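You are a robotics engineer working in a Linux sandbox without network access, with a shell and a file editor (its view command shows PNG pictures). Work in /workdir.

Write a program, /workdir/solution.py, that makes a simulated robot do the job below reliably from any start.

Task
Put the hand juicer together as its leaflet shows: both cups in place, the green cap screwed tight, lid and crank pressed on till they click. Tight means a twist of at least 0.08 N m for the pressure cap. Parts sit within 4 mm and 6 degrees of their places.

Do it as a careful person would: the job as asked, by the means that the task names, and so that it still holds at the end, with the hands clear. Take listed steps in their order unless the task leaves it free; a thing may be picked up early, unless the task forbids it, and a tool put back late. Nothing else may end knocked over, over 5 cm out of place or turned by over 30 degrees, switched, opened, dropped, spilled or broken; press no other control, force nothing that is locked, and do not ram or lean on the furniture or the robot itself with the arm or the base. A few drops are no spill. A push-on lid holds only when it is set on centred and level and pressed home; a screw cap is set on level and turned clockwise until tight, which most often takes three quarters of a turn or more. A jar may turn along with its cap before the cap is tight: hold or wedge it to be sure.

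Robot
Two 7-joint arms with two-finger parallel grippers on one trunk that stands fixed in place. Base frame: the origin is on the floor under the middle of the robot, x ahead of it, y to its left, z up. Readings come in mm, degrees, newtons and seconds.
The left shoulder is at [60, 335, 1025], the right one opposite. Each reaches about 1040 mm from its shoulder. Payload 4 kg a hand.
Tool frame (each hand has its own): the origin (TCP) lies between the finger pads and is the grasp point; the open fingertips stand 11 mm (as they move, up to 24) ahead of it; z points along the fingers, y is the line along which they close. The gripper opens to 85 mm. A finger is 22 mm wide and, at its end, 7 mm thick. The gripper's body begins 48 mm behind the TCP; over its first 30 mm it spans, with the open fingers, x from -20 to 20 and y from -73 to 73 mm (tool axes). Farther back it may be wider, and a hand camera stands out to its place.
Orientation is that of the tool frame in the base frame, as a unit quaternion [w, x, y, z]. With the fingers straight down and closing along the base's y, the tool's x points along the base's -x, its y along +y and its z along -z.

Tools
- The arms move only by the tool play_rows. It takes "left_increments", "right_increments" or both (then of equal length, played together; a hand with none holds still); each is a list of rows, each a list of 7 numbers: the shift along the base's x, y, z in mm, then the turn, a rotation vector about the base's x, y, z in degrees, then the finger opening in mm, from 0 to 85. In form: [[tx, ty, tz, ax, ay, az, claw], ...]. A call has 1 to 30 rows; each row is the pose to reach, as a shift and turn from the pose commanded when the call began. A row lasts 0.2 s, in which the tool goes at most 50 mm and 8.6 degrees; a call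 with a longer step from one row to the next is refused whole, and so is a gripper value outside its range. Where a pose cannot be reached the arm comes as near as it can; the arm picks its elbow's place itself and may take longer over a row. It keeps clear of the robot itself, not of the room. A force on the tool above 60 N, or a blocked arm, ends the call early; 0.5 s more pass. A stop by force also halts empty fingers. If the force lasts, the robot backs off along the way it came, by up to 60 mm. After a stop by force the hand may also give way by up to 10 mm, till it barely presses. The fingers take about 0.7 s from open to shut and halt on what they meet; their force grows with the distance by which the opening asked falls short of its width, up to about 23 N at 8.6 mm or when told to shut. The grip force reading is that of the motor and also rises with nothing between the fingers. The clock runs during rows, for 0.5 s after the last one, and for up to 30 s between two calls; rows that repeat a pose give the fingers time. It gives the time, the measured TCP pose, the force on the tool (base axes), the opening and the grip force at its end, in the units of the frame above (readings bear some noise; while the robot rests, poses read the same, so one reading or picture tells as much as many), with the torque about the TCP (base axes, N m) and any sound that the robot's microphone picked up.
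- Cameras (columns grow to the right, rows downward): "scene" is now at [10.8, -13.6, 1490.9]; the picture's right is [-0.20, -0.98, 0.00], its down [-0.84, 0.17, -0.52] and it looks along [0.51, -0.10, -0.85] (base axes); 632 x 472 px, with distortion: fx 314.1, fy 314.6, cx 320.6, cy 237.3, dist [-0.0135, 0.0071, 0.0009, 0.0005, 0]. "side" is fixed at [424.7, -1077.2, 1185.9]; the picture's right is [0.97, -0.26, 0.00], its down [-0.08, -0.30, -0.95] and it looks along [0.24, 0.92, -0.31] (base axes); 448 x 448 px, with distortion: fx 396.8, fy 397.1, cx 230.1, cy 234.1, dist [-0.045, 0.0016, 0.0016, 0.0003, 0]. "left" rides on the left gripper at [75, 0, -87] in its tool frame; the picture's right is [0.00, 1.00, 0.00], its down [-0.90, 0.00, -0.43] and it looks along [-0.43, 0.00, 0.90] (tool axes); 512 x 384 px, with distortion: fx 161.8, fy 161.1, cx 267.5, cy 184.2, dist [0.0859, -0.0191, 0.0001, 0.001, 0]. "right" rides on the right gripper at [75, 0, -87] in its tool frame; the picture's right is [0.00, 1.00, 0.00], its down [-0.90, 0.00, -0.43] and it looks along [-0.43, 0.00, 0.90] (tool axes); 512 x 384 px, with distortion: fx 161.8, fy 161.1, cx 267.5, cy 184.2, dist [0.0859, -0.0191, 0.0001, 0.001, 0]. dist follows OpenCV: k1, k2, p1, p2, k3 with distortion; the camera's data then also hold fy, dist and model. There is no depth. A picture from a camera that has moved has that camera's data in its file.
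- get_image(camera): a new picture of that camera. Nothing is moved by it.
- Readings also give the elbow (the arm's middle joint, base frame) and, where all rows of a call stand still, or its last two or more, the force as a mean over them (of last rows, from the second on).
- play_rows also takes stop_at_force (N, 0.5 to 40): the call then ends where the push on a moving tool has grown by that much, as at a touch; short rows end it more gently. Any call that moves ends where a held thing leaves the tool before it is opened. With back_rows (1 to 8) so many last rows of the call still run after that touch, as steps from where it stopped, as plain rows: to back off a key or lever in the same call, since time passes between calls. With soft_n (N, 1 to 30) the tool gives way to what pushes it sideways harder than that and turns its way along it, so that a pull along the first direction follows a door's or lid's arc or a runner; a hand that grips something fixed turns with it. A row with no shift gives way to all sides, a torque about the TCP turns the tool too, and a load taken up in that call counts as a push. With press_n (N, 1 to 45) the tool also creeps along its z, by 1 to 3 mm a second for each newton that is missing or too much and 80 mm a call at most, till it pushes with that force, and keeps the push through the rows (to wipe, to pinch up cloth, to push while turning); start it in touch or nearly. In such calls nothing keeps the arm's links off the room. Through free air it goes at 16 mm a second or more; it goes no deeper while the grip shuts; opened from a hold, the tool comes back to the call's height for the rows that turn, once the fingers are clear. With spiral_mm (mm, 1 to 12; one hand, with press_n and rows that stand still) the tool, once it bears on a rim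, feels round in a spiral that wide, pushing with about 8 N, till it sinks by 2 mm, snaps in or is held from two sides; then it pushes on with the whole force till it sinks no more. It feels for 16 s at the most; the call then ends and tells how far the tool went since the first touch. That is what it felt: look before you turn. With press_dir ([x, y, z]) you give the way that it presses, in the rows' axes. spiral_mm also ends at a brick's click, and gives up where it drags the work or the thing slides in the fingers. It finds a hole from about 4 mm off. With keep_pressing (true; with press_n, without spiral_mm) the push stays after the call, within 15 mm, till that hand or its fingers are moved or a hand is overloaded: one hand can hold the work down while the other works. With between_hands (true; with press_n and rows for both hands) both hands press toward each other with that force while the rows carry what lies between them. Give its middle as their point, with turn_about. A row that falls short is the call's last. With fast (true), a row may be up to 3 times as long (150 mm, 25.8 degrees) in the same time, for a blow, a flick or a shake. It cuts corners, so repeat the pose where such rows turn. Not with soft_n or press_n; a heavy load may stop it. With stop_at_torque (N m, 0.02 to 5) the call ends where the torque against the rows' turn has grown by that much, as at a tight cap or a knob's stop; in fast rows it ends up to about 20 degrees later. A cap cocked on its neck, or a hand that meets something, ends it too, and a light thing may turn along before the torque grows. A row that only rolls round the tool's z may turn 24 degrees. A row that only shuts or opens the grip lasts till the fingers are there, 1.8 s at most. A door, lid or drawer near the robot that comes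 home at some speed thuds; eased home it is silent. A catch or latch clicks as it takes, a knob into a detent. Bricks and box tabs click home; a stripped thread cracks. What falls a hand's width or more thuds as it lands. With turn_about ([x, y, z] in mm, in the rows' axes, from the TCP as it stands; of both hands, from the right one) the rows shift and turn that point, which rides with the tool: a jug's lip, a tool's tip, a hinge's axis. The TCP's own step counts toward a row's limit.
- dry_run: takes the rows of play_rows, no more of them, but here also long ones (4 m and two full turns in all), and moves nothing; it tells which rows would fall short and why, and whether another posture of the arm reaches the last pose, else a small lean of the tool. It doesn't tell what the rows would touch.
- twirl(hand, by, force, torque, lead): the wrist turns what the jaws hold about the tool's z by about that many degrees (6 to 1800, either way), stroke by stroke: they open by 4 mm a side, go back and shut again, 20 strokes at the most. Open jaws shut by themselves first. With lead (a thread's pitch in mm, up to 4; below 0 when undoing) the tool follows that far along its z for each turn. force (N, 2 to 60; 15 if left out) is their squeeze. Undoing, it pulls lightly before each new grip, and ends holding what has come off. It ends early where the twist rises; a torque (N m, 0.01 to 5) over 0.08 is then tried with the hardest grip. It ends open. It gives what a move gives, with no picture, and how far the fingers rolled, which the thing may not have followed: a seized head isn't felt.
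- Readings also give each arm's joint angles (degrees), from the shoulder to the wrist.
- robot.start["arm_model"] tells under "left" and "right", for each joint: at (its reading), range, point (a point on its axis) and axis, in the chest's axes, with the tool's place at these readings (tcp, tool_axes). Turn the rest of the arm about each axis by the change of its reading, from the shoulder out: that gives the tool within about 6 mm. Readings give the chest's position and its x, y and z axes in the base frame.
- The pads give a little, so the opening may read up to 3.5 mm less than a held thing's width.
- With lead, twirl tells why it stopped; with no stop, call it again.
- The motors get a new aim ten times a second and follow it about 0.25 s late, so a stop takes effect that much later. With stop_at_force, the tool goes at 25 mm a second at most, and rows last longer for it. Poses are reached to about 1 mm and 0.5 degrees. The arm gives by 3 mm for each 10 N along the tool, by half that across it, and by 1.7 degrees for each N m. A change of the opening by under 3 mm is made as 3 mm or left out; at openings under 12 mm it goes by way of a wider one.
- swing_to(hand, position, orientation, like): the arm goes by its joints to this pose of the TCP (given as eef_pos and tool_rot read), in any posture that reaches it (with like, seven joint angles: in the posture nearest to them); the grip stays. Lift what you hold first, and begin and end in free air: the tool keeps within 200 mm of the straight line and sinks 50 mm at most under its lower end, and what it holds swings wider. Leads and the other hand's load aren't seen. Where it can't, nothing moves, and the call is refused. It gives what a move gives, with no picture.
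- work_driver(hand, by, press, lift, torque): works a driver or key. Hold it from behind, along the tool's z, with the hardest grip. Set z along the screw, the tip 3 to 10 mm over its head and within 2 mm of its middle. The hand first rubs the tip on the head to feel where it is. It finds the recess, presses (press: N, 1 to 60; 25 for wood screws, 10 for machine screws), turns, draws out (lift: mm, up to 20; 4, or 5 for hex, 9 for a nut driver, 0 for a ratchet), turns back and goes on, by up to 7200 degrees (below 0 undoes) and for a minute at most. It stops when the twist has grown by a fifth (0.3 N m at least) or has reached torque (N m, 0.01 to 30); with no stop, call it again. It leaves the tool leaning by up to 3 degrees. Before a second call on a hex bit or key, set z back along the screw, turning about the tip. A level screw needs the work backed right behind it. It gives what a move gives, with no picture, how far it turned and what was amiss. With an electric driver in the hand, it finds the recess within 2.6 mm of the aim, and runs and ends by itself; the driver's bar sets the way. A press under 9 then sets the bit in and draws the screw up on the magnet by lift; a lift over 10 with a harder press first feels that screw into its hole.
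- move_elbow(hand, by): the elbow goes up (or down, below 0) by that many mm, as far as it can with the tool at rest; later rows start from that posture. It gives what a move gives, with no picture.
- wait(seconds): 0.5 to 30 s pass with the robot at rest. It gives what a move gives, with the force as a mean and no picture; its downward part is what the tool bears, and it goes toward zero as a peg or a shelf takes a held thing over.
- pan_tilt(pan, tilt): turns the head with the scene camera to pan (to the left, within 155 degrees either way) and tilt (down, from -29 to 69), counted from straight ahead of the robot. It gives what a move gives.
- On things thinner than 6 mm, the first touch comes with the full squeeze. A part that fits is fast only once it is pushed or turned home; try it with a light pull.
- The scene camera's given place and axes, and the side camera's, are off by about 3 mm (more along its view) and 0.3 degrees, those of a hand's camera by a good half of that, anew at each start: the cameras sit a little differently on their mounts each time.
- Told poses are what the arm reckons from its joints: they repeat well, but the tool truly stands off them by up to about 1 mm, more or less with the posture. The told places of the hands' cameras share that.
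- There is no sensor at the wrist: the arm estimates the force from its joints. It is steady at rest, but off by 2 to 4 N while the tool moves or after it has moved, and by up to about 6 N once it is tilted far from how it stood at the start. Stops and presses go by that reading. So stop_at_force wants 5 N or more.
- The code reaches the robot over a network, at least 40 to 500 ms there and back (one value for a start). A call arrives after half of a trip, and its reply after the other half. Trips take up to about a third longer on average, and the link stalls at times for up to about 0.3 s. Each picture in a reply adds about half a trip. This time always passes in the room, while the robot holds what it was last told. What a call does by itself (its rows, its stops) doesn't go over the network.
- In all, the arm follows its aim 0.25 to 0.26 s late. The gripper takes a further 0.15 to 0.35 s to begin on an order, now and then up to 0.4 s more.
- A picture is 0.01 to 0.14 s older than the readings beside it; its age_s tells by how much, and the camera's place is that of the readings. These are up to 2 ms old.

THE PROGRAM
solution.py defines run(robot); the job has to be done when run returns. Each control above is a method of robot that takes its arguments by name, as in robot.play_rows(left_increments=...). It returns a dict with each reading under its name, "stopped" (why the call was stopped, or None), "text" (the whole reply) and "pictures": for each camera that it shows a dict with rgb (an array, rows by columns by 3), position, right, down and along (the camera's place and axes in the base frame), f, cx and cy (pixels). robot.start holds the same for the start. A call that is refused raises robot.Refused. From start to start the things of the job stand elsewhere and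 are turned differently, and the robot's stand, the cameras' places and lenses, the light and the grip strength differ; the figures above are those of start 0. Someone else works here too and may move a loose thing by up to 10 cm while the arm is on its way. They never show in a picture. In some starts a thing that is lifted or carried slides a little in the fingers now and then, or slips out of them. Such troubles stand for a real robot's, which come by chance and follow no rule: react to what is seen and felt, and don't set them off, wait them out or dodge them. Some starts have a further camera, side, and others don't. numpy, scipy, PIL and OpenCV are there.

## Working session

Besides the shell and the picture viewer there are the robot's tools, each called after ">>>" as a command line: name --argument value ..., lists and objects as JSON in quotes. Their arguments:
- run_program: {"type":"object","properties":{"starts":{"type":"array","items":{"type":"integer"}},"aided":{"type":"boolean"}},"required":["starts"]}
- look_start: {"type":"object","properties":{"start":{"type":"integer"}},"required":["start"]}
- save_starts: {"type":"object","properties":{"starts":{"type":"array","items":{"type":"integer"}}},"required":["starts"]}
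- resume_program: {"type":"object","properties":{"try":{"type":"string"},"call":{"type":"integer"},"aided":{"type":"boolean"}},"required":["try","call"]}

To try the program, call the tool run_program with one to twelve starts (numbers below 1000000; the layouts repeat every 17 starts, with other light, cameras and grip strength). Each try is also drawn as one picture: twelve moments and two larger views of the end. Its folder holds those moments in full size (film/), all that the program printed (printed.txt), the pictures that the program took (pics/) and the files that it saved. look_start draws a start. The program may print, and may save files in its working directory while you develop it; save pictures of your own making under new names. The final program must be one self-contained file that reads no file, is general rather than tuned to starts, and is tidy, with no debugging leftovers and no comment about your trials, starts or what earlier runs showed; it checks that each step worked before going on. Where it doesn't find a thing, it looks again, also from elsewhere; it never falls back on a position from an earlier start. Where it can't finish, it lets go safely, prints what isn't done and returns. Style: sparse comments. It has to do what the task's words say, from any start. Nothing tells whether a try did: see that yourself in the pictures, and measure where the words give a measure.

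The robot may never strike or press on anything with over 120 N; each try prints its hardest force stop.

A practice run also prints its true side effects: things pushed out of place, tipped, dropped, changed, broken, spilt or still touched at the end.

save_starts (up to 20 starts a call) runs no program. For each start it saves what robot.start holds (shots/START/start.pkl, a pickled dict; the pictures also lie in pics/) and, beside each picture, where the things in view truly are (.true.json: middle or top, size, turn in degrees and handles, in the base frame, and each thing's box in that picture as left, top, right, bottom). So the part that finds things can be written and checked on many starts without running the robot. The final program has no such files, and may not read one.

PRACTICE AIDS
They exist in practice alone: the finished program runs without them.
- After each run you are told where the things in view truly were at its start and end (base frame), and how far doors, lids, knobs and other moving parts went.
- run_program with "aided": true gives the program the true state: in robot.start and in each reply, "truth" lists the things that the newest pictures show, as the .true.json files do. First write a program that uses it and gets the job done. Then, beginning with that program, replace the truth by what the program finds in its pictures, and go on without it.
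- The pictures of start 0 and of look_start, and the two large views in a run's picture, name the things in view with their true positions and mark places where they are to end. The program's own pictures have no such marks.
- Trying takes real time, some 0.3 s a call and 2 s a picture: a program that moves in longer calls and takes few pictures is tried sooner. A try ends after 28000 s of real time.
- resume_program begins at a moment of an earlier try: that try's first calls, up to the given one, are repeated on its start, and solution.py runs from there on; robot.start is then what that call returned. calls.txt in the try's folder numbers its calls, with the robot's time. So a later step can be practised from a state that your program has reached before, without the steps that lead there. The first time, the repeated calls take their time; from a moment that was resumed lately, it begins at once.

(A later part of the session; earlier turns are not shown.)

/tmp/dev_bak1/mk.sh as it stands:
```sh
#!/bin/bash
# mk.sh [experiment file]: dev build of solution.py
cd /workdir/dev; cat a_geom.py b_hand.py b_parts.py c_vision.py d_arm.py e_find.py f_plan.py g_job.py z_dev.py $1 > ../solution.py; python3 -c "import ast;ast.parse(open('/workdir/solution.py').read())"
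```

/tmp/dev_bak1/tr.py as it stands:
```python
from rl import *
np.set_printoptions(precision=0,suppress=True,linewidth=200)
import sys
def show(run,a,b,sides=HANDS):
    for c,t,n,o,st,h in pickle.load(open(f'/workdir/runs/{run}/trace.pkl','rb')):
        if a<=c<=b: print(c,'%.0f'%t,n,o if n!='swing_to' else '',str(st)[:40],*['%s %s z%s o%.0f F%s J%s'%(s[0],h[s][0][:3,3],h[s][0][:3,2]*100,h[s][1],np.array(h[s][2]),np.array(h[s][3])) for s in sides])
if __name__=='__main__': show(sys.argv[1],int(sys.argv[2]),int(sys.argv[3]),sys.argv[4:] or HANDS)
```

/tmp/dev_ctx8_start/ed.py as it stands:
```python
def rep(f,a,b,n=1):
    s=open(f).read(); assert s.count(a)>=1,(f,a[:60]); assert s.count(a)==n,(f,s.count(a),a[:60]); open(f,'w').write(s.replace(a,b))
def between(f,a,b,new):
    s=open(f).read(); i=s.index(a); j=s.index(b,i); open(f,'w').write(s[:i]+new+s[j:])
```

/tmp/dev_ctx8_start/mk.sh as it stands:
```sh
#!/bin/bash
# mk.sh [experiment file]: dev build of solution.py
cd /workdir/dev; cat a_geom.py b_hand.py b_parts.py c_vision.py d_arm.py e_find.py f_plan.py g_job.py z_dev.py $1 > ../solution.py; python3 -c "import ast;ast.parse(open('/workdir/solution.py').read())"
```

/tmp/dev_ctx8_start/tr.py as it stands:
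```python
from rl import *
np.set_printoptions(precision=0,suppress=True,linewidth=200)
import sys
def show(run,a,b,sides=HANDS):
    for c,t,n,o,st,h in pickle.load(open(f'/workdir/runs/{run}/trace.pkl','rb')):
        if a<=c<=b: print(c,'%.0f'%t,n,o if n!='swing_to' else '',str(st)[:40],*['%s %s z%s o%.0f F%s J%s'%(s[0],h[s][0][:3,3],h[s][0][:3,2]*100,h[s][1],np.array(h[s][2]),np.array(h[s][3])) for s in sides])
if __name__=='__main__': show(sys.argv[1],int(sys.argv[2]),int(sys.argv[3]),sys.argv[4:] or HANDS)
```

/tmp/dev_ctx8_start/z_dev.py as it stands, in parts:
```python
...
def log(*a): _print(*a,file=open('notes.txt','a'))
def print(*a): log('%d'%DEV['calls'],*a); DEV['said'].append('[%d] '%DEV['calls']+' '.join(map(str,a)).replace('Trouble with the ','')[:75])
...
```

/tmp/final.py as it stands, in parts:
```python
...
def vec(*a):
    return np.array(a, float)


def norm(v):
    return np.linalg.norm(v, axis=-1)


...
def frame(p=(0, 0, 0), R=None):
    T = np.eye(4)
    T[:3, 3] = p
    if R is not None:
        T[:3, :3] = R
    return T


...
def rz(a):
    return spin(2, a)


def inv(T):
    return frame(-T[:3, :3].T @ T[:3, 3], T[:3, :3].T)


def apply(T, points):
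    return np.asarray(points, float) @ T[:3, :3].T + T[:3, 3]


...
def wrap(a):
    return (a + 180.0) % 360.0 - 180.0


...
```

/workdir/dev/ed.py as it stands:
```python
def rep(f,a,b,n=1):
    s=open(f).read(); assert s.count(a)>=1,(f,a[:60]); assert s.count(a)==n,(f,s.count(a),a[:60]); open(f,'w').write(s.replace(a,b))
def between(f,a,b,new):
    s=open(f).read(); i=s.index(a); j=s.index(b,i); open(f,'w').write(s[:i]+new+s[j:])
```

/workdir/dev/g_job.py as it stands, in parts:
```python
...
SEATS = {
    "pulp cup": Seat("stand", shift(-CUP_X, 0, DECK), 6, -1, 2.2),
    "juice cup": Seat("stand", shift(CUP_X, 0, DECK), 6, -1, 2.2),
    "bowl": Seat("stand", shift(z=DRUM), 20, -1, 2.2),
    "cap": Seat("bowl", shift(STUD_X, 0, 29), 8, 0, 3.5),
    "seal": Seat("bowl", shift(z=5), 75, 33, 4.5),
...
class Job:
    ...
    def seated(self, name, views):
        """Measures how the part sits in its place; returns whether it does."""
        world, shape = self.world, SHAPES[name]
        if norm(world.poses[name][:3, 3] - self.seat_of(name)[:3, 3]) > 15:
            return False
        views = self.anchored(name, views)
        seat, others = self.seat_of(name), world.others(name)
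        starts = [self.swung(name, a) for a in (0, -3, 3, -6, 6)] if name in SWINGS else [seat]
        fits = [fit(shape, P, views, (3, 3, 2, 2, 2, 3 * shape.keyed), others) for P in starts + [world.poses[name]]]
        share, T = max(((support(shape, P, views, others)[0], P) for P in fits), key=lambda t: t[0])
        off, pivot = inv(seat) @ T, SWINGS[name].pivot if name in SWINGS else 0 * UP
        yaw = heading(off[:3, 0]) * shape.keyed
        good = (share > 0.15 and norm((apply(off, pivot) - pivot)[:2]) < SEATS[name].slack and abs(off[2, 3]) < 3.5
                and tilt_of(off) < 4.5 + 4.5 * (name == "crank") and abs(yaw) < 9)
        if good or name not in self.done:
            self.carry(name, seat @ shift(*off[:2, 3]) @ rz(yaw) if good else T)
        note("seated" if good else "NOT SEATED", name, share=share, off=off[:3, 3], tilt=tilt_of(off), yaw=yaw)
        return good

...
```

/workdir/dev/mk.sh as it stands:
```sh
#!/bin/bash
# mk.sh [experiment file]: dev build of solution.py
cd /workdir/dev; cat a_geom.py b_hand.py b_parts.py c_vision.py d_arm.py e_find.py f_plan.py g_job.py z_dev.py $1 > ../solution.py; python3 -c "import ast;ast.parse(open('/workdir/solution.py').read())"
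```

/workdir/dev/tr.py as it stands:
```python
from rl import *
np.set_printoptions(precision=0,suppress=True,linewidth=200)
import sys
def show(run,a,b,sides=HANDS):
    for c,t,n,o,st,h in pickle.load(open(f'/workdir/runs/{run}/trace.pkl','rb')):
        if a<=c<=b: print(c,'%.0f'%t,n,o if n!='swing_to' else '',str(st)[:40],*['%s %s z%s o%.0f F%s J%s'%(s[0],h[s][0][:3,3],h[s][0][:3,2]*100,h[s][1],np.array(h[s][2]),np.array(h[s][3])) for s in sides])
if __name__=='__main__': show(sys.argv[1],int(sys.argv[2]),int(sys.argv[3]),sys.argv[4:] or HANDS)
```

```bash
cd /workdir/dev; awk '{n=$1+0; if ((n>=60&&n<=84)||(n>=255&&n<=300)||$1 ~ /\[(6[0-9]|7[0-9]|2[5-9][0-9])\]/) print}' ../runs/043_start227/notes.txt | cut -c1-250; python3 tr.py 043_start227 255 285 right | cut -c1-200; grep -c "" ../runs/043_*/notes.txt; grep -h "out of reach\|no view" ../runs/043_*/notes.txt | cut -c1-200
```

```text
   [77] swing_to left
   [78] swing_to left
   [79] swing_to right
80 141s wide juice cup: score=0.52 at=[471.9 -115.6 752.0] 
   [251] move_elbow left
258 450s track stand: share=0.66 length=1610.56 err[0.1 -1.3 -1.0] tilt 0:0 yaw 0.3
258 450s seated bowl: share=0.50 off=[-0.75 -0.66 0.44] tilt=0.33 yaw=-1.01 err[-0.1 -0.7 0.0] tilt 0:0 yaw 0.3
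258 450s true? bowl: yaw=-1.01 aside=1.00 err[-0.1 -0.7 0.0] tilt 0:0 yaw 0.3
264 457s located seal: score=0.62 by=0.43 err[-0.1 -1.2 0.2] tilt 32:31
264 457s plan seal: arm=right kind=[0 24 0] cost=11.15 final=True opening=61 goal=[513.3 95.4 879.0] err[-0.1 -1.2 0.2] tilt 32:31
   [266] swing_to left
   [267] swing_to left
   [268] of 18: right hand would fall short: row 16, 17, 18 (row 16: joint 7 at its end (1 is at the shoulder); short by 2.0 mm and 24.0 degrees; another posture of the arm reaches the last pose)
268 474s out of reach right: joints=[-58.6 22.7 -52.9 90.9 18.7 75.7 3.2] to=[310.1 207.4 819.6] z=[0.14 0.01 -0.99] 
   [269] of 18: right hand would fall short: row 16, 17, 18 (row 16: joint 7 at its end (1 is at the shoulder); short by 2.0 mm and 24.0 degrees; another posture of the arm reaches the last pose)
269 Trouble with the seal: the right arm cannot get there.
275 480s located seal: score=0.64 by=0.49 err[-0.3 -1.0 -0.2] tilt 32:31
275 480s plan seal: arm=right kind=[0 -24 0] cost=9.89 final=True opening=61 goal=[513.3 95.4 879.0] err[-0.3 -1.0 -0.2] tilt 32:31
281 499s pregrasp seal: score=0.64 err[-0.3 -1.0 -0.2] tilt 32:31
284 504s gripped seal: width=37.60 expected=39 err[0.8 -0.0 -0.1] tilt 32:27
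286 506s in hand seal: support=[0.53 169.5] moved=[-0.22 0.43 0.42 -1.4 -3.3 0.55] err[-0.1 0.4 -0.7] tilt 32:28
286 506s inland seal: by=[30.0 -30.0 0.00] brink=0.35 err[-0.5 0.3 -1.3] tilt 29:28
294 515s track stand: share=0.69 length=1300.44 err[-0.0 -1.4 -1.0] tilt 0:0 yaw 0.3
294 515s in hand seal: support=[0.57 268.7] moved=[0.33 0.20 -0.36 0.06 0.40 -0.02] err[-0.2 -0.7 -0.0] tilt 0:1
294 515s base bowl: eyes=2 err[-0.4 -0.5 0.1] tilt 0:0 yaw 0.4
297 523s lowered seal: left=0.75 force=[2.8 -0.80 0.30] err[-0.5 -0.1 -0.6] tilt 0:1
257 450 play_rows {} None r [ 440. -480. 1030.] z[   0.   -0. -100.] o85 F[ 2. -1. -1.] J[-59.  23. -53.  91.  19.  76.   3.]
260 453 play_rows {} None r [ 440. -480. 1030.] z[   0.   -0. -100.] o85 F[ 1. -1. -1.] J[-59.  23. -53.  91.  19.  76.   3.]
263 457 play_rows {} None r [ 440. -480. 1030.] z[   0.   -0. -100.] o85 F[ 0. -1. -0.] J[-59.  23. -53.  91.  19.  76.   3.]
265 469 play_rows {} None r [ 440. -480. 1030.] z[   0.   -0. -100.] o85 F[ 0.  0. -1.] J[-58.  23. -53.  91.  19.  76.   3.]
266 472 swing_to  None r [ 440. -480. 1030.] z[   0.   -0. -100.] o85 F[ 1. -0.  0.] J[-59.  23. -53.  91.  19.  76.   3.]
267 474 swing_to  None r [ 440. -480. 1030.] z[   0.   -0. -100.] o85 F[ 1. -1. -0.] J[-59.  23. -53.  91.  19.  76.   3.]
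271 478 play_rows {} None r [ 440. -480. 1030.] z[   0.   -0. -100.] o85 F[ 1. -1. -0.] J[-59.  23. -53.  91.  19.  76.   3.]
274 480 play_rows {} None r [ 440. -480. 1030.] z[   0.   -0. -100.] o85 F[ 1. -1. -1.] J[-59.  23. -53.  91.  19.  76.   3.]
276 492 play_rows {} None r [ 440. -480. 1030.] z[   0.   -0. -100.] o85 F[ 2. -0.  0.] J[-58.  23. -53.  91.  19.  76.   3.]
278 493 play_rows {} None r [ 440. -480. 1030.] z[   0.   -0. -100.] o85 F[ 2. -0.  0.] J[-58.  23. -53.  91.  19.  76.   3.]
279 497 play_rows {} None r [325. 194. 917.] z[ 18.  21. -96.] o61 F[ 3.  0. -1.] J[  45.   39.  -34.   86.   35.   50. -116.]
280 499 play_rows {} None r [308. 194. 817.] z[ 18.  21. -96.] o61 F[ 2. -0. -1.] J[  51.   45.  -26.   94.   41.   36. -125.]
282 500 play_rows {} None r [309. 196. 812.] z[ 18.  21. -96.] o61 F[ 2. -1.  0.] J[  51.   46.  -27.   93.   43.   36. -126.]
283 503 play_rows {'stop_at_force': 7} None r [315. 203. 773.] z[ 18.  21. -96.] o61 F[ 2. -1.  0.] J[  53.   50.  -23.   93.   45.   31. -128.]
284 504 play_rows {} None r [315. 204. 774.] z[ 18.  21. -96.] o38 F[ 2. -2.  1.] J[  53.   50.  -23.   93.   45.   31. -128.]
285 506 play_rows {} None r [329. 204. 799.] z[ 19.  21. -96.] o38 F[ 1. -2. -2.] J[  51.   48.  -25.   90.   43.   36. -124.]
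../runs/043_start216/notes.txt:199
../runs/043_start217/notes.txt:218
../runs/043_start218/notes.txt:223
../runs/043_start219/notes.txt:188
../runs/043_start220/notes.txt:184
../runs/043_start225/notes.txt:209
../runs/043_start226/notes.txt:188
../runs/043_start227/notes.txt:186
../runs/043_start228/notes.txt:200
../runs/043_start229/notes.txt:217
../runs/043_start231/notes.txt:198
../runs/043_start233/notes.txt:209
276 450s out of reach left: joints=[-10.3 42.5 -34.6 101.7 5.9 50.3 -74.6] to=[503.9 132.2 822.6] z=[-0.10 -0.10 -0.99] 
108 173s out of reach left: joints=[9.5 59.2 -26.7 52.6 24.1 72.8 94.8] to=[660.4 96.1 835.2] z=[0.00 0.01 -1.00] 
192 291s out of reach right: joints=[29.0 53.4 18.3 43.3 -6.8 85.7 -90.0] to=[668.3 -126.2 935.5] z=[0.00 0.00 -1.00] 
289 461s out of reach left: joints=[-11.3 37.2 -39.1 115.9 5.5 41.1 -79.4] to=[424.5 116.4 822.6] z=[-0.13 -0.05 -0.99] 
570 1117s out of reach left: joints=[24.6 53.3 9.2 77.1 21.0 66.0 -119.8] to=[502.6 302.9 821.3] z=[0.39 0.74 -0.54] 
478 783s out of reach left: joints=[19.6 36.0 19.3 108.5 -18.4 38.3 -19.6] to=[549.3 12.7 1036.8] z=[-0.01 -0.00 -1.00] 
453 924s out of reach left: joints=[-12.7 54.5 -35.6 69.9 3.3 56.9 -100.7] to=[650.6 143.5 850.9] z=[0.00 0.00 -1.0] 
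268 474s out of reach right: joints=[-58.6 22.7 -52.9 90.9 18.7 75.7 3.2] to=[310.1 207.4 819.6] z=[0.14 0.01 -0.99] 
470 798s out of reach left: joints=[38.4 71.2 -32.4 111.8 55.6 97.0 135.7] to=[518.1 89.1 1035.9] z=[-0.17 0.28 -0.94] 
142 226s out of reach right: joints=[10.0 66.7 -47.6 51.9 63.7 67.8 105.1] to=[708.0 -131.5 828.2] z=[0.00 0.00 -1.0] 
168 262s out of reach right: joints=[23.4 45.8 -18.2 59.7 11.5 76.3 -96.1] to=[563.2 -8.1 935.5] z=[0.00 0.00 -1.00] 
331 520s out of reach left: joints=[12.7 30.8 -0.90 116.2 -23.7 45.8 -47.0] to=[425.3 129.5 822.0] z=[0.00 0.00 -1.0] 
82 170s out of reach left: joints=[-59.0 22.7 -53.1 91.0 18.3 75.6 3.4] to=[416.2 -128.2 814.4] z=[0.58 -0.33 -0.75] 
83 170s no view : why=the left arm cannot get there 
506 912s out of reach left: joints=[17.3 39.5 12.1 99.2 -11.4 42.5 -29.5] to=[565.2 -18.2 1036.0] z=[-0.01 0.01 -1.00] 
```

```bash
cd /workdir/dev; cat ../runs/04[13]*/notes.txt | grep -o "heard: .*" | sort | uniq -c; for f in ../runs/043_*/notes.txt; do grep "stroke cap" $f | tail -4 | awk '{printf "%s %s %s | ", $5,$6,$8}'; echo; done; cat > t.py <<'E'
from ed import *
rep('g_job.py','''        good = (share > 0.15 and norm((apply(off, pivot) - pivot)[:2]) < SEATS[name].slack and abs(off[2, 3]) < 3.5
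''','''        slack = SEATS[name].slack + (name in self.done)
        good = (share > 0.15 and norm((apply(off, pivot) - pivot)[:2]) < slack and abs(off[2, 3]) < 3.5
''')
E
python3 t.py
```

```text
     47 heard: snap
      3 heard: thud
n=13 rolled=9.32 twist=0.22 | n=14 rolled=10.50 twist=0.24 | n=15 rolled=15.06 twist=0.20 | n=16 rolled=16.14 twist=0.23 | 
n=13 rolled=9.94 twist=0.61 | n=14 rolled=17.88 twist=0.26 | n=15 rolled=9.43 twist=0.57 | n=16 rolled=11.63 twist=0.19 | 
n=12 rolled=89.92 twist=0.27 | n=13 rolled=12.08 twist=0.25 | n=14 rolled=14.54 twist=0.27 | n=15 rolled=10.91 twist=0.46 | 
n=13 rolled=50.53 twist=0.48 | n=14 rolled=10.07 twist=0.14 | n=15 rolled=21.31 twist=0.33 | n=16 rolled=10.22 twist=0.32 | 
n=14 rolled=18.17 twist=0.27 | n=15 rolled=11.70 twist=0.23 | n=16 rolled=19.51 twist=0.61 | n=17 rolled=14.16 twist=0.36 | 
n=13 rolled=40.10 twist=0.44 | n=14 rolled=10.65 twist=0.17 | n=15 rolled=10.29 twist=0.11 | n=16 rolled=11.72 twist=0.51 | 
n=13 rolled=21.63 twist=0.16 | n=14 rolled=11.86 twist=0.14 | n=15 rolled=9.15 twist=0.26 | n=16 rolled=9.58 twist=0.49 | 
n=12 rolled=90.39 twist=0.13 | n=13 rolled=22.88 twist=0.32 | n=14 rolled=9.49 twist=0.21 | n=15 rolled=22.21 twist=0.16 | 
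n=13 rolled=63.86 twist=0.26 | n=14 rolled=8.88 twist=0.62 | n=15 rolled=9.55 twist=0.12 | n=16 rolled=17.28 twist=0.24 | 
n=14 rolled=56.98 twist=0.54 | n=15 rolled=9.27 twist=0.17 | n=16 rolled=11.32 twist=0.41 | n=17 rolled=10.51 twist=0.48 | 
n=12 rolled=98.16 twist=0.33 | n=13 rolled=9.52 twist=0.14 | n=14 rolled=9.52 twist=0.22 | n=15 rolled=10.03 twist=0.40 | 
n=14 rolled=45.27 twist=0.15 | n=15 rolled=14.18 twist=0.70 | n=16 rolled=10.02 twist=0.50 | n=17 rolled=10.02 twist=0.61 | 
```

```bash
cd /workdir/dev; for f in ../runs/0[34]*/notes.txt; do grep -c "stroke cap" $f; done | sort -n | uniq -c; cat e_find.py
```

```text
     16 0
      1 13
      3 14
     27 15
     30 16
      5 17
      1 18
      1 21
      1 24
      3 25


# ---------------------------------------------------------------- finding things

LOOSE, CELL = (8, 8, 6, 12, 12, 12), 4.0
SURE, LIKELY = 0.33, 0.2
UNLIKE = {"green": ("grey", "pale", "black", "orange", None), "orange": ("grey", "pale", "black", "steel", None),
          "brown": ("grey", "pale"), "black": ("pale",), "steel": ("pale",)}


def tilt_of(T):
    return angle(T[:3, 2], UP)


def floor_plan(height):
    return np.mgrid[150:1200:CELL, -780:780:CELL, height:height + 0.5][..., 0].transpose(1, 2, 0)


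def mosaic(views, grid, layers):
    """For the places of a grid, the weighted sums of the values and of the masks that layers gives for each view."""
    found, seen = np.zeros((2,) + grid.shape[:2])
    for view in views:
        (values, mask), uv = layers(view), view.project(grid)
        weight = np.minimum(1, (2 * view.focal[0] / norm(grid - view.eye)) ** 2) * unit(view.eye - grid)[..., 2] ** 2
        found += sample(values * mask, uv) * weight
        seen += sample(mask, uv) * weight
    return found, seen


class World:
    """Where each thing is believed to be."""

    def __init__(self):
        self.poses, self.table, self.upset = {}, None, set()

    def others(self, *without):
        return [(SHAPES[n], T) for n, T in self.poses.items() if n not in without]

    def middle(self, name):
        return apply(self.poses[name], SHAPES[name].middle)

    def ground(self, points, margin=0.0):
        def over(name):
            local = np.abs(apply(inv(self.poses[name]), points)[..., :2])
            return (local < SHAPES[name].solids[0].half[:2] + margin).all(-1)

        return np.where(over("stand"), BOARD_Z + DECK, np.where(over("board"), BOARD_Z, TABLE_Z))

    def brink(self, points):
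        """From 1 at the table's edge to 0 well inside: how easily a thing that tumbles there ends on the floor."""
        inside = TABLE.solids[0].half - np.abs(apply(inv(self.table), points))
        return np.exp(-np.maximum(inside[..., :2].min(-1), 0) / 75)

    def level_at(self, points, name):
        """The height at which that part would rest, be it on the stand's drum or on what stands there."""
        middle, height = self.poses["stand"][:2, 3], self.ground(points)
        height = np.where(norm(points[..., :2] - middle) < 76, BOARD_Z + DRUM, height)
        for other, radius, top in (("bowl", 52, 5), ("seal", 20, 9), ("strainer", 40, 4), ("lid", 59, 26)):
            if other != name and other in self.poses and norm(self.poses[other][:2, 3] - middle) < 10:
                height = np.where(norm(points[..., :2] - middle) < radius, self.poses[other][2, 3] + top, height)
        return height

    def rested(self, name, T):
        hull = apply(T, SHAPES[name].hull)
        return shift(z=self.level_at(hull.mean(0), name) - hull[:, 2].min()) @ T

    def find_fixture(self, name, view, xs, ys, yaws, z, lean=0.0):
        shape, others = SHAPES[name], self.others(name, "board")
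        tries = [scan(shape, shift(x, y, z) @ rz(yaw) @ ry(lean), [view], (), 60, 6, False)
                 for x in xs for y in ys for yaw in yaws]
        poses = [fit(shape, T, [view], (20, 20, 0, 0, 0, 6), others, (5, 4, 3, 2, 1.5))
                 for _, T in sorted(tries, key=lambda t: -t[0])[:8]]
        score, T = max(((support(shape, T, [view], others)[0], T) for T in poses), key=lambda t: t[0])
        if score > 0.3:
            self.poses[name] = T
        return score > 0.3

    def find_stand(self, view):
        return self.find_fixture("stand", view, range(380, 800, 110), range(-330, 340, 110), range(-180, 0, 9), BOARD_Z)

    def refitted(self, name, views, radius=18, swing=4):
        """The pose of a level thing near where it was."""
        shape, others, T = SHAPES[name], self.others(name, "board"), self.poses[name]
        tries = [scan(shape, nudged(T, np.r_[0, 0, 0, 0, 0, a]), views, others, radius, 2, False) for a in np.linspace(-swing, swing, 9)]
        return fit(shape, max(tries, key=lambda t: t[0])[1], views, (3, 3, 0, 0, 0, swing / 4), others, (3, 2, 1.5, 1.2))

    def find_surroundings(self, views):
        """From an overview whose first picture is the head's: the cameras' mounts, the stand, the leaflet, the board."""
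        head, stand = views[0], SHAPES["stand"]
        first = self.poses["stand"]
        calibrate(views[1:], stand, first, np.zeros(6), 0.0)
        self.poses["stand"] = self.refitted("stand", views[1:])
        head.mount[:3, 3] += (self.poses["stand"] - first)[:3, 3] @ head.pose[:3, :3]
        T = calibrate(views, stand, self.poses["stand"], (3, 3, 0.5, 0, 0, 1), 0.1)
        pin = Shape(stand.solids[3], gap=2)
        self.poses["stand"] = max((T, T @ rz(180)), key=lambda T: support(pin, T, views)[0])
        if self.find_fixture("leaflet", head, range(700, 1000, 110), range(-550, 560, 110), range(-20, 21, 4), TABLE_Z, LEAFLET_LEAN):
            self.poses["leaflet"] = self.refitted("leaflet", views)
        self.poses["board"] = self.find_slab(SHAPES["board"], views, lambda v: v.tones[..., 1], range(-110, -70))
        self.poses["board"] = self.refitted("board", views, 8)
        self.poses["ring"] = self.poses["board"] @ shift(*RING)
        for view in views:
            view.balance(self.poses["board"])
        self.table = self.find_slab(TABLE, views, lambda v: np.clip(v.tones[..., 0] - v.tones[..., 2], -0.3, 0.3), range(-96, -83))

    def find_slab(self, shape, views, measure, yaws):
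        """The pose near the stand in which the measure drops most across the slab's outline."""
        grid = floor_plan(TABLE_Z + shape.middle[2])
        found, seen = mosaic(views, grid, lambda v: (measure(v), v.free))
        offsets, tries = np.mgrid[-110:111, -165:166, 0:1][..., 0].transpose(1, 2, 0) * CELL, []
        known = np.minimum(seen * 3, 1)
        for yaw in yaws:
            edge = (np.abs(apply(rz(-yaw), offsets)) - shape.solids[0].half)[..., :2].max(-1)
            inside, outside = (cv2.filter2D(found / (seen + 1e-6) * known, -1, 1.0 * band) / (cv2.filter2D(known, -1, 1.0 * band) + 1e-6)
                               for band in (np.abs(edge + 7) < 7, np.abs(edge - 7) < 7))
            contrast = np.where(norm(grid - self.poses["stand"][:3, 3]) < 300, inside - outside, -np.inf)
            tries.append((contrast.max(), shift(*grid.reshape(-1, 3)[contrast.argmax(), :2], TABLE_Z) @ rz(yaw)))
        return max(tries, key=lambda t: t[0])[1]

    def odd_colour(self, view, name):
        """How much more of the part's colour the pixels have than board or table, and which of them count."""
        colour = LOOKS[name].colour
        table, board, taken = np.zeros((3,) + view.free.shape, np.uint8)
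        view.paint(table, apply(self.table, TABLE.skin))
        view.paint(board, apply(self.poses["board"], SHAPES["board"].skin))
        for other, T in self.others(name, "board"):
            for solid, corners in zip(other.solids, other.corners):
                if other is SHAPES["leaflet"] or solid.colour not in UNLIKE.get(colour, ()):
                    view.paint(taken, apply(T, filled(corners) if len(corners) == 8 else corners))
        mask = view.free * table * (1 - cv2.dilate(taken, np.ones((5, 5), np.uint8)))
        like = view.like(colour)
        usual = [np.median(like[part]) if part.any() else 0 for part in (mask * board > 0, mask * (1 - board) > 0)]
        return like - np.where(board, *usual).astype(np.float32), mask

    def spots(self, name, views):
        """Places where the part's colour stands out all round and no known thing accounts for it, the best first."""
        colour, radius, _ = LOOKS[name]
        shape = SHAPES[name]
        grid = floor_plan(0)
        grid[..., 2] = self.level_at(grid, name) + 0.8 * shape.skin[shape.colours == colour, 2].mean()
        found, seen = mosaic(views, grid, lambda v: self.odd_colour(v, name))
        found, seen = (cv2.GaussianBlur(x, (0, 0), 0.5 * radius / CELL) for x in (found, seen))
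        level, reach = found / (seen + 0.2), (1.6 * radius + 10) / CELL
        around = [np.roll(level, np.round(reach * vec(np.cos(a), np.sin(a))).astype(int), (0, 1)) for a in np.arange(8) * np.pi / 4]
        peaks = level - np.maximum(np.sort(around, 0)[-3], 0)
        peaks[peaks < cv2.dilate(peaks, np.ones((11, 11), np.uint8))] = 0
        if name not in self.upset:
            peaks[(np.abs(apply(inv(self.poses["board"]), grid))[..., :2] > (410 + 130, 165 + 130)).any(-1)] = 0
        order = np.argsort(-peaks.ravel())[:10]
        return [grid.reshape(-1, 3)[i] for i in order if peaks.ravel()[i] > max(0.01, 0.15 * peaks.max())]

    def anchor(self, name):
        shape = SHAPES[name]
        return shape.skin[shape.colours == LOOKS[name].colour].mean(0)

    def rests(self, name, spot):
        shape = SHAPES[name]
        turns = np.linspace(0, 360, int(np.clip(shape.radius * 0.6, 12, 72)), endpoint=False)
        for tilt in LOOKS[name].tilts:
            if tilt < 180 or name in self.upset:
                for yaw in turns if tilt % 180 or shape.keyed else (0,):
                    T = rz(yaw) @ ry(tilt)
                    yield tilt, self.rested(name, frame(spot - apply(T, self.anchor(name))) @ T)

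    def tipped(self, name, T):
        """The pose T tipped over the board's edge, if it is near one."""
        shape, board = SHAPES[name], self.poses["board"]
        middle = apply(inv(board) @ T, shape.middle)
        for k, half in enumerate((410, 165)):
            if abs(abs(middle[k]) - half) < 0.8 * shape.radius:
                outward = board[:3, k] * np.sign(middle[k])
                for tilt in (12, 25):
                    P = nudged(T, np.r_[0, 0, 0, np.cross(UP, outward) * tilt], shape.middle)
                    yield shift(z=TABLE_Z + 2 - apply(P, shape.hull)[:, 2].min()) @ P

    def crowded(self, name, T):
        """Whether the pose T reaches into another thing, or into or behind the leaflet."""
        skin = apply(T, SHAPES[name].skin[::3])
        if "leaflet" in self.poses:
            p = apply(inv(self.poses["leaflet"]), skin)
            if ((p[:, 0] > 4) & (np.abs(p[:, 1]) < 210)).mean() > 0.05:
                return True
        return any((shape.distance(apply(inv(P), skin)) < -4).mean() > 0.1 for shape, P in self.others(name)
                   if norm(apply(P, shape.middle) - skin[0]) < shape.radius + 2 * SHAPES[name].radius)

    def score(self, name, T, views):
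        shape, others = SHAPES[name], self.others(name)
        return support(shape, T, views, others)[0] * np.sqrt(colouring(shape, T, views, others))

    def settle(self, name, T, views, reaches=(5, 4, 3, 2, 1.5, 1.2)):
        """Fits a loose part's pose; one that is nearly upright on the board or table is made exactly so."""
        shape, others = SHAPES[name], self.others(name)
        T = fit(shape, T, views, LOOSE[:5] + (12 * shape.keyed,), others, reaches, T[:3, :3])
        level = self.rested(name, frame(T[:3, 3]) @ rz(heading(T[:3, 0])))
        if tilt_of(T) < 12 and abs(level[2, 3] - T[2, 3]) < 5:
            level = shift(*(apply(T, shape.middle) - apply(level, shape.middle))[:2]) @ level
            level = fit(shape, level, views, (4, 4, 0.3, 0, 0, 4 * shape.keyed), others, reaches[-3:])
            if support(shape, level, views, others)[0] > 0.92 * support(shape, T, views, others)[0]:
                return level
        return T if shape.keyed else frame(T[:3, 3]) @ rz(heading(T[:3, 2])) @ ry(tilt_of(T))

    @staticmethod
    def nearest(views, spot, others):
        return sorted((v for v in views if v.shows(spot, others)), key=lambda v: norm(v.eye - spot) / v.focal[0])[:5]

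    def search_at(self, name, spot, views):
        """Poses for a loose part near the spot, each with its score."""
        shape, others = SHAPES[name], self.others(name)
        near, tries = self.nearest(views, spot, others), {}
        for tilt, T in self.rests(name, spot) if near else ():
            tries.setdefault(tilt, []).append(scan(shape, T, near[:4], others, 21, 3))
        best, found = max([s for group in tries.values() for s, _ in group], default=0), []
        for group in tries.values():
            for s, T in sorted(group, key=lambda t: -t[0])[:3]:
                if s > max(0.5 * best, 0.02):
                    starts = [self.rested(name, T)] + [scan(shape, P, near[:4], others, 12, 3)[1] for P in self.tipped(name, T)]
                    found += [self.settle(name, P, near) for P in starts]
        return [(self.score(name, T, near), T) for T in found if not self.crowded(name, T)]

    def best(self, name, found, views):
        """The best of the scored poses, or one that looks much like it: a lid turned round, a cup end for end."""
        score, T = max(found, key=lambda t: t[0], default=(0.0, None))
        if score:
            near, twins = self.nearest(views, T[:3, 3] + 30 * UP, self.others(name)) or views, []
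            if name == "lid":
                twins = sorted((T @ rz(a) for a in range(0, 360, 8)), key=lambda P: -self.score(name, P, near))[:2]
            elif name.endswith("cup") and tilt_of(T) > 60:
                twins = [T @ shift(z=SHAPES[name].hull[:, 2].max()) @ rx(180)]
            for P in (self.settle(name, P, near) for P in twins):
                score, T = max((score, T), (self.score(name, P, near), P), key=lambda t: t[0])
        return score, T

    def orient_cap(self, views):
        """Turns the cap's pose end for end if its hole shows at the wrong end; returns whether an end was seen."""
        T, votes = self.poses["cap"], []
        flipped = T @ shift(z=18) @ rx(180)
        disc = np.array([apply(rz(a), (r, 0, 0)) for r in (1.5, 4, 8.5, 10.5) for a in range(0, 360, 30)])
        slope = disc + UP
        for view, (end, sign) in itertools.product(views, ((T, 1), (flipped, -1))):
            facing = end[:3, 2] @ unit(end[:3, 3] - view.eye)
            if facing > 0.45 and all(view.shows(p, self.others("cap")) for p in apply(end, disc[36::3])):
                tone = sample(view.tones[..., 1], view.project(apply(end, disc)))
                odd = tone[:24] - slope[:24] @ np.linalg.lstsq(slope[24:], tone[24:], rcond=None)[0]
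                votes.append(facing * sign * np.sign(np.sqrt(np.mean(odd ** 2)) - 0.16))
        note("ends", "cap", votes=votes)
        if sum(votes) < 0:
            self.poses["cap"] = self.settle("cap", flipped, views, (2, 1.5, 1.2))
        return bool(votes)

    def search(self, name, views, spots=()):
        """The best pose for a loose part where its colour shows or at the given spots, with its score."""
        found = []
        for spot in self.spots(name, views) + list(spots):
            found += self.search_at(name, spot, views)
            if any(score > 0.48 for score, _ in found):
                break
        return self.best(name, found, views)

    def find_again(self, name, views):
        """The best pose near the believed one or, if that is a poor match, anywhere in the pictures."""
        T = self.settle(name, self.poses[name], views)
        found = [(self.score(name, T, views), T)] + self.search_at(name, apply(self.poses[name], self.anchor(name)), views)
        near = self.best(name, found, views)
        return near if near[0] > SURE else max(near, self.search(name, views), key=lambda t: t[0])

    def follow(self, names, views):
        """Finds again those of these parts that are no longer seen where they were."""
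        for name in names:
            share, length = support(SHAPES[name], self.poses[name], views, self.others(name))
            if length > 100 and share < 0.2:
                score, T = self.find_again(name, views)
                note("follow", name, share=share, score=score, by=0 if T is None else apart(T, self.poses[name])[0])
                if score > SURE:
                    self.poses[name] = T

    def anchored(self, name, point, views):
        """Refits a level thing about a point of it, and gives the views shifted so that each agrees with the result."""
        def fitted(seen_in, freedom):
            return fit(shape, self.poses[name], seen_in, freedom, self.others(name), (3, 2, 1.5, 1.2),
                       pivot=apply(inv(self.poses[name]), point), focus=70)

        shape = SHAPES[name]
        self.poses[name] = fitted(views, (1.5, 1.5, 0.15, 0, 0, 0.5 * (shape.keyed and name != "stand")))
        return [v.shifted((self.poses[name] - fitted([v], (0.7, 0.7, 0.7, 0, 0, 0)))[:3, 3]) for v in views]
```

```bash
cd /workdir/dev; ./mk.sh
cat > judge.py <<'E'
"""judge.py RUN: errors of the end state from the last truth in log.pkl (aided dev runs)."""
from rl import *
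import glob
for d in sorted(glob.glob('/workdir/runs/%s_*'%sys.argv[1])):
    try: t=pickle.load(open(d+'/log.pkl','rb'))[-1]['truth']
    except Exception as e: print(d,e); continue
    S=frame(t['juicer stand']['centre'])@rz(t['juicer stand']['yaw']); out=[]
    for n,p in (('pulp cup',(-118,0)),('juice cup',(118,0)),('juicer bowl',(0,10)),('pressure cap',(-103.5,0)),('seal ring',(0,0)),('strainer',(0,0)),('auger',(0,0)),('juicer lid',(0,0)),('pusher',(0,35)),('crank',(0,-33))):
        e=apply(inv(S),vec(*t[n]['centre']))[:2]-p
        out.append('%s %.1f/%s'%(n.split()[-1][:4],norm(e),t[n].get('tilt'))+('/y%.0f'%wrap(t[n]['yaw']-t['juicer stand']['yaw']) if n in('juicer bowl','juicer lid','crank') else ''))
    print(d[-9:],' '.join(out))
E
python3 judge.py 043
```

```text
_start216 cup 1.0/0 cup 1.4/0 bowl 0.0/0/y0 cap 1.1/0 ring 1.0/0 stra 0.0/0 auge 0.0/0 lid 1.0/0/y-1 push 2.2/0 cran 1.0/0/y-2
_start217 cup 1.1/0 cup 0.9/0 bowl 0.3/0/y0 cap 1.5/0 ring 0.0/0 stra 1.4/0 auge 1.4/0 lid 1.0/0/y-2 push 1.2/0 cran 1.3/0/y0
_start218 cup 1.8/0 cup 0.2/0 bowl 1.1/0/y0 cap 1.6/0 ring 1.0/0 stra 2.0/0 auge 1.4/0 lid 1.0/0/y0 push 1.3/0 cran 2.5/0/y2
_start219 cup 2.2/0 cup 0.9/0 bowl 1.0/0/y0 cap 1.3/0 ring 0.0/0 stra 1.0/0 auge 1.0/0 lid 1.0/0/y2 push 1.4/0 cran 1.1/0/y0
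_start220 cup 0.1/0 cup 1.1/0 bowl 0.2/0/y0 cap 0.5/0 ring 0.0/0 stra 1.4/0 auge 1.0/0 lid 1.0/0/y1 push 1.2/0 cran 0.4/0/y-1
_start225 cup 1.9/0 cup 1.4/0 bowl 1.0/0/y-1 cap 2.3/0 ring 1.0/0 stra 1.0/0 auge 1.4/0 lid 1.0/0/y0 push 2.0/0 cran 1.1/0/y2
_start226 cup 1.4/0 cup 1.0/0 bowl 1.0/0/y1 cap 2.1/0 ring 1.0/0 stra 1.0/0 auge 1.4/0 lid 1.0/0/y-1 push 1.0/0 cran 1.4/0/y-1
_start227 cup 0.9/0 cup 0.9/0 bowl 0.7/0/y0 cap 1.7/0 ring 1.0/0 stra 1.0/0 auge 1.4/0 lid 1.0/0/y1 push 1.8/0 cran 1.5/0/y0
_start228 cup 0.1/0 cup 0.9/0 bowl 1.2/0/y0 cap 0.8/0 ring 1.0/0 stra 1.4/0 auge 1.4/0 lid 1.0/0/y1 push 1.3/0 cran 1.5/0/y-1
_start229 cup 1.7/0 cup 1.3/0 bowl 0.7/0/y-1 cap 1.2/0 ring 1.4/0 stra 1.0/0 auge 1.0/0 lid 1.0/0/y-1 push 1.4/0 cran 1.6/0/y-2
_start231 cup 0.0/0 cup 1.0/0 bowl 1.0/0/y0 cap 1.5/0 ring 1.0/0 stra 1.4/0 auge 2.0/0 lid 1.0/0/y-1 push 1.0/0 cran 1.0/0/y0
_start233 cup 1.0/0 cup 0.0/0 bowl 0.0/0/y0 cap 1.1/0 ring 0.0/0 stra 0.0/0 auge 1.0/0 lid 0.0/0/y2 push 1.0/0 cran 1.0/0/y-1
```

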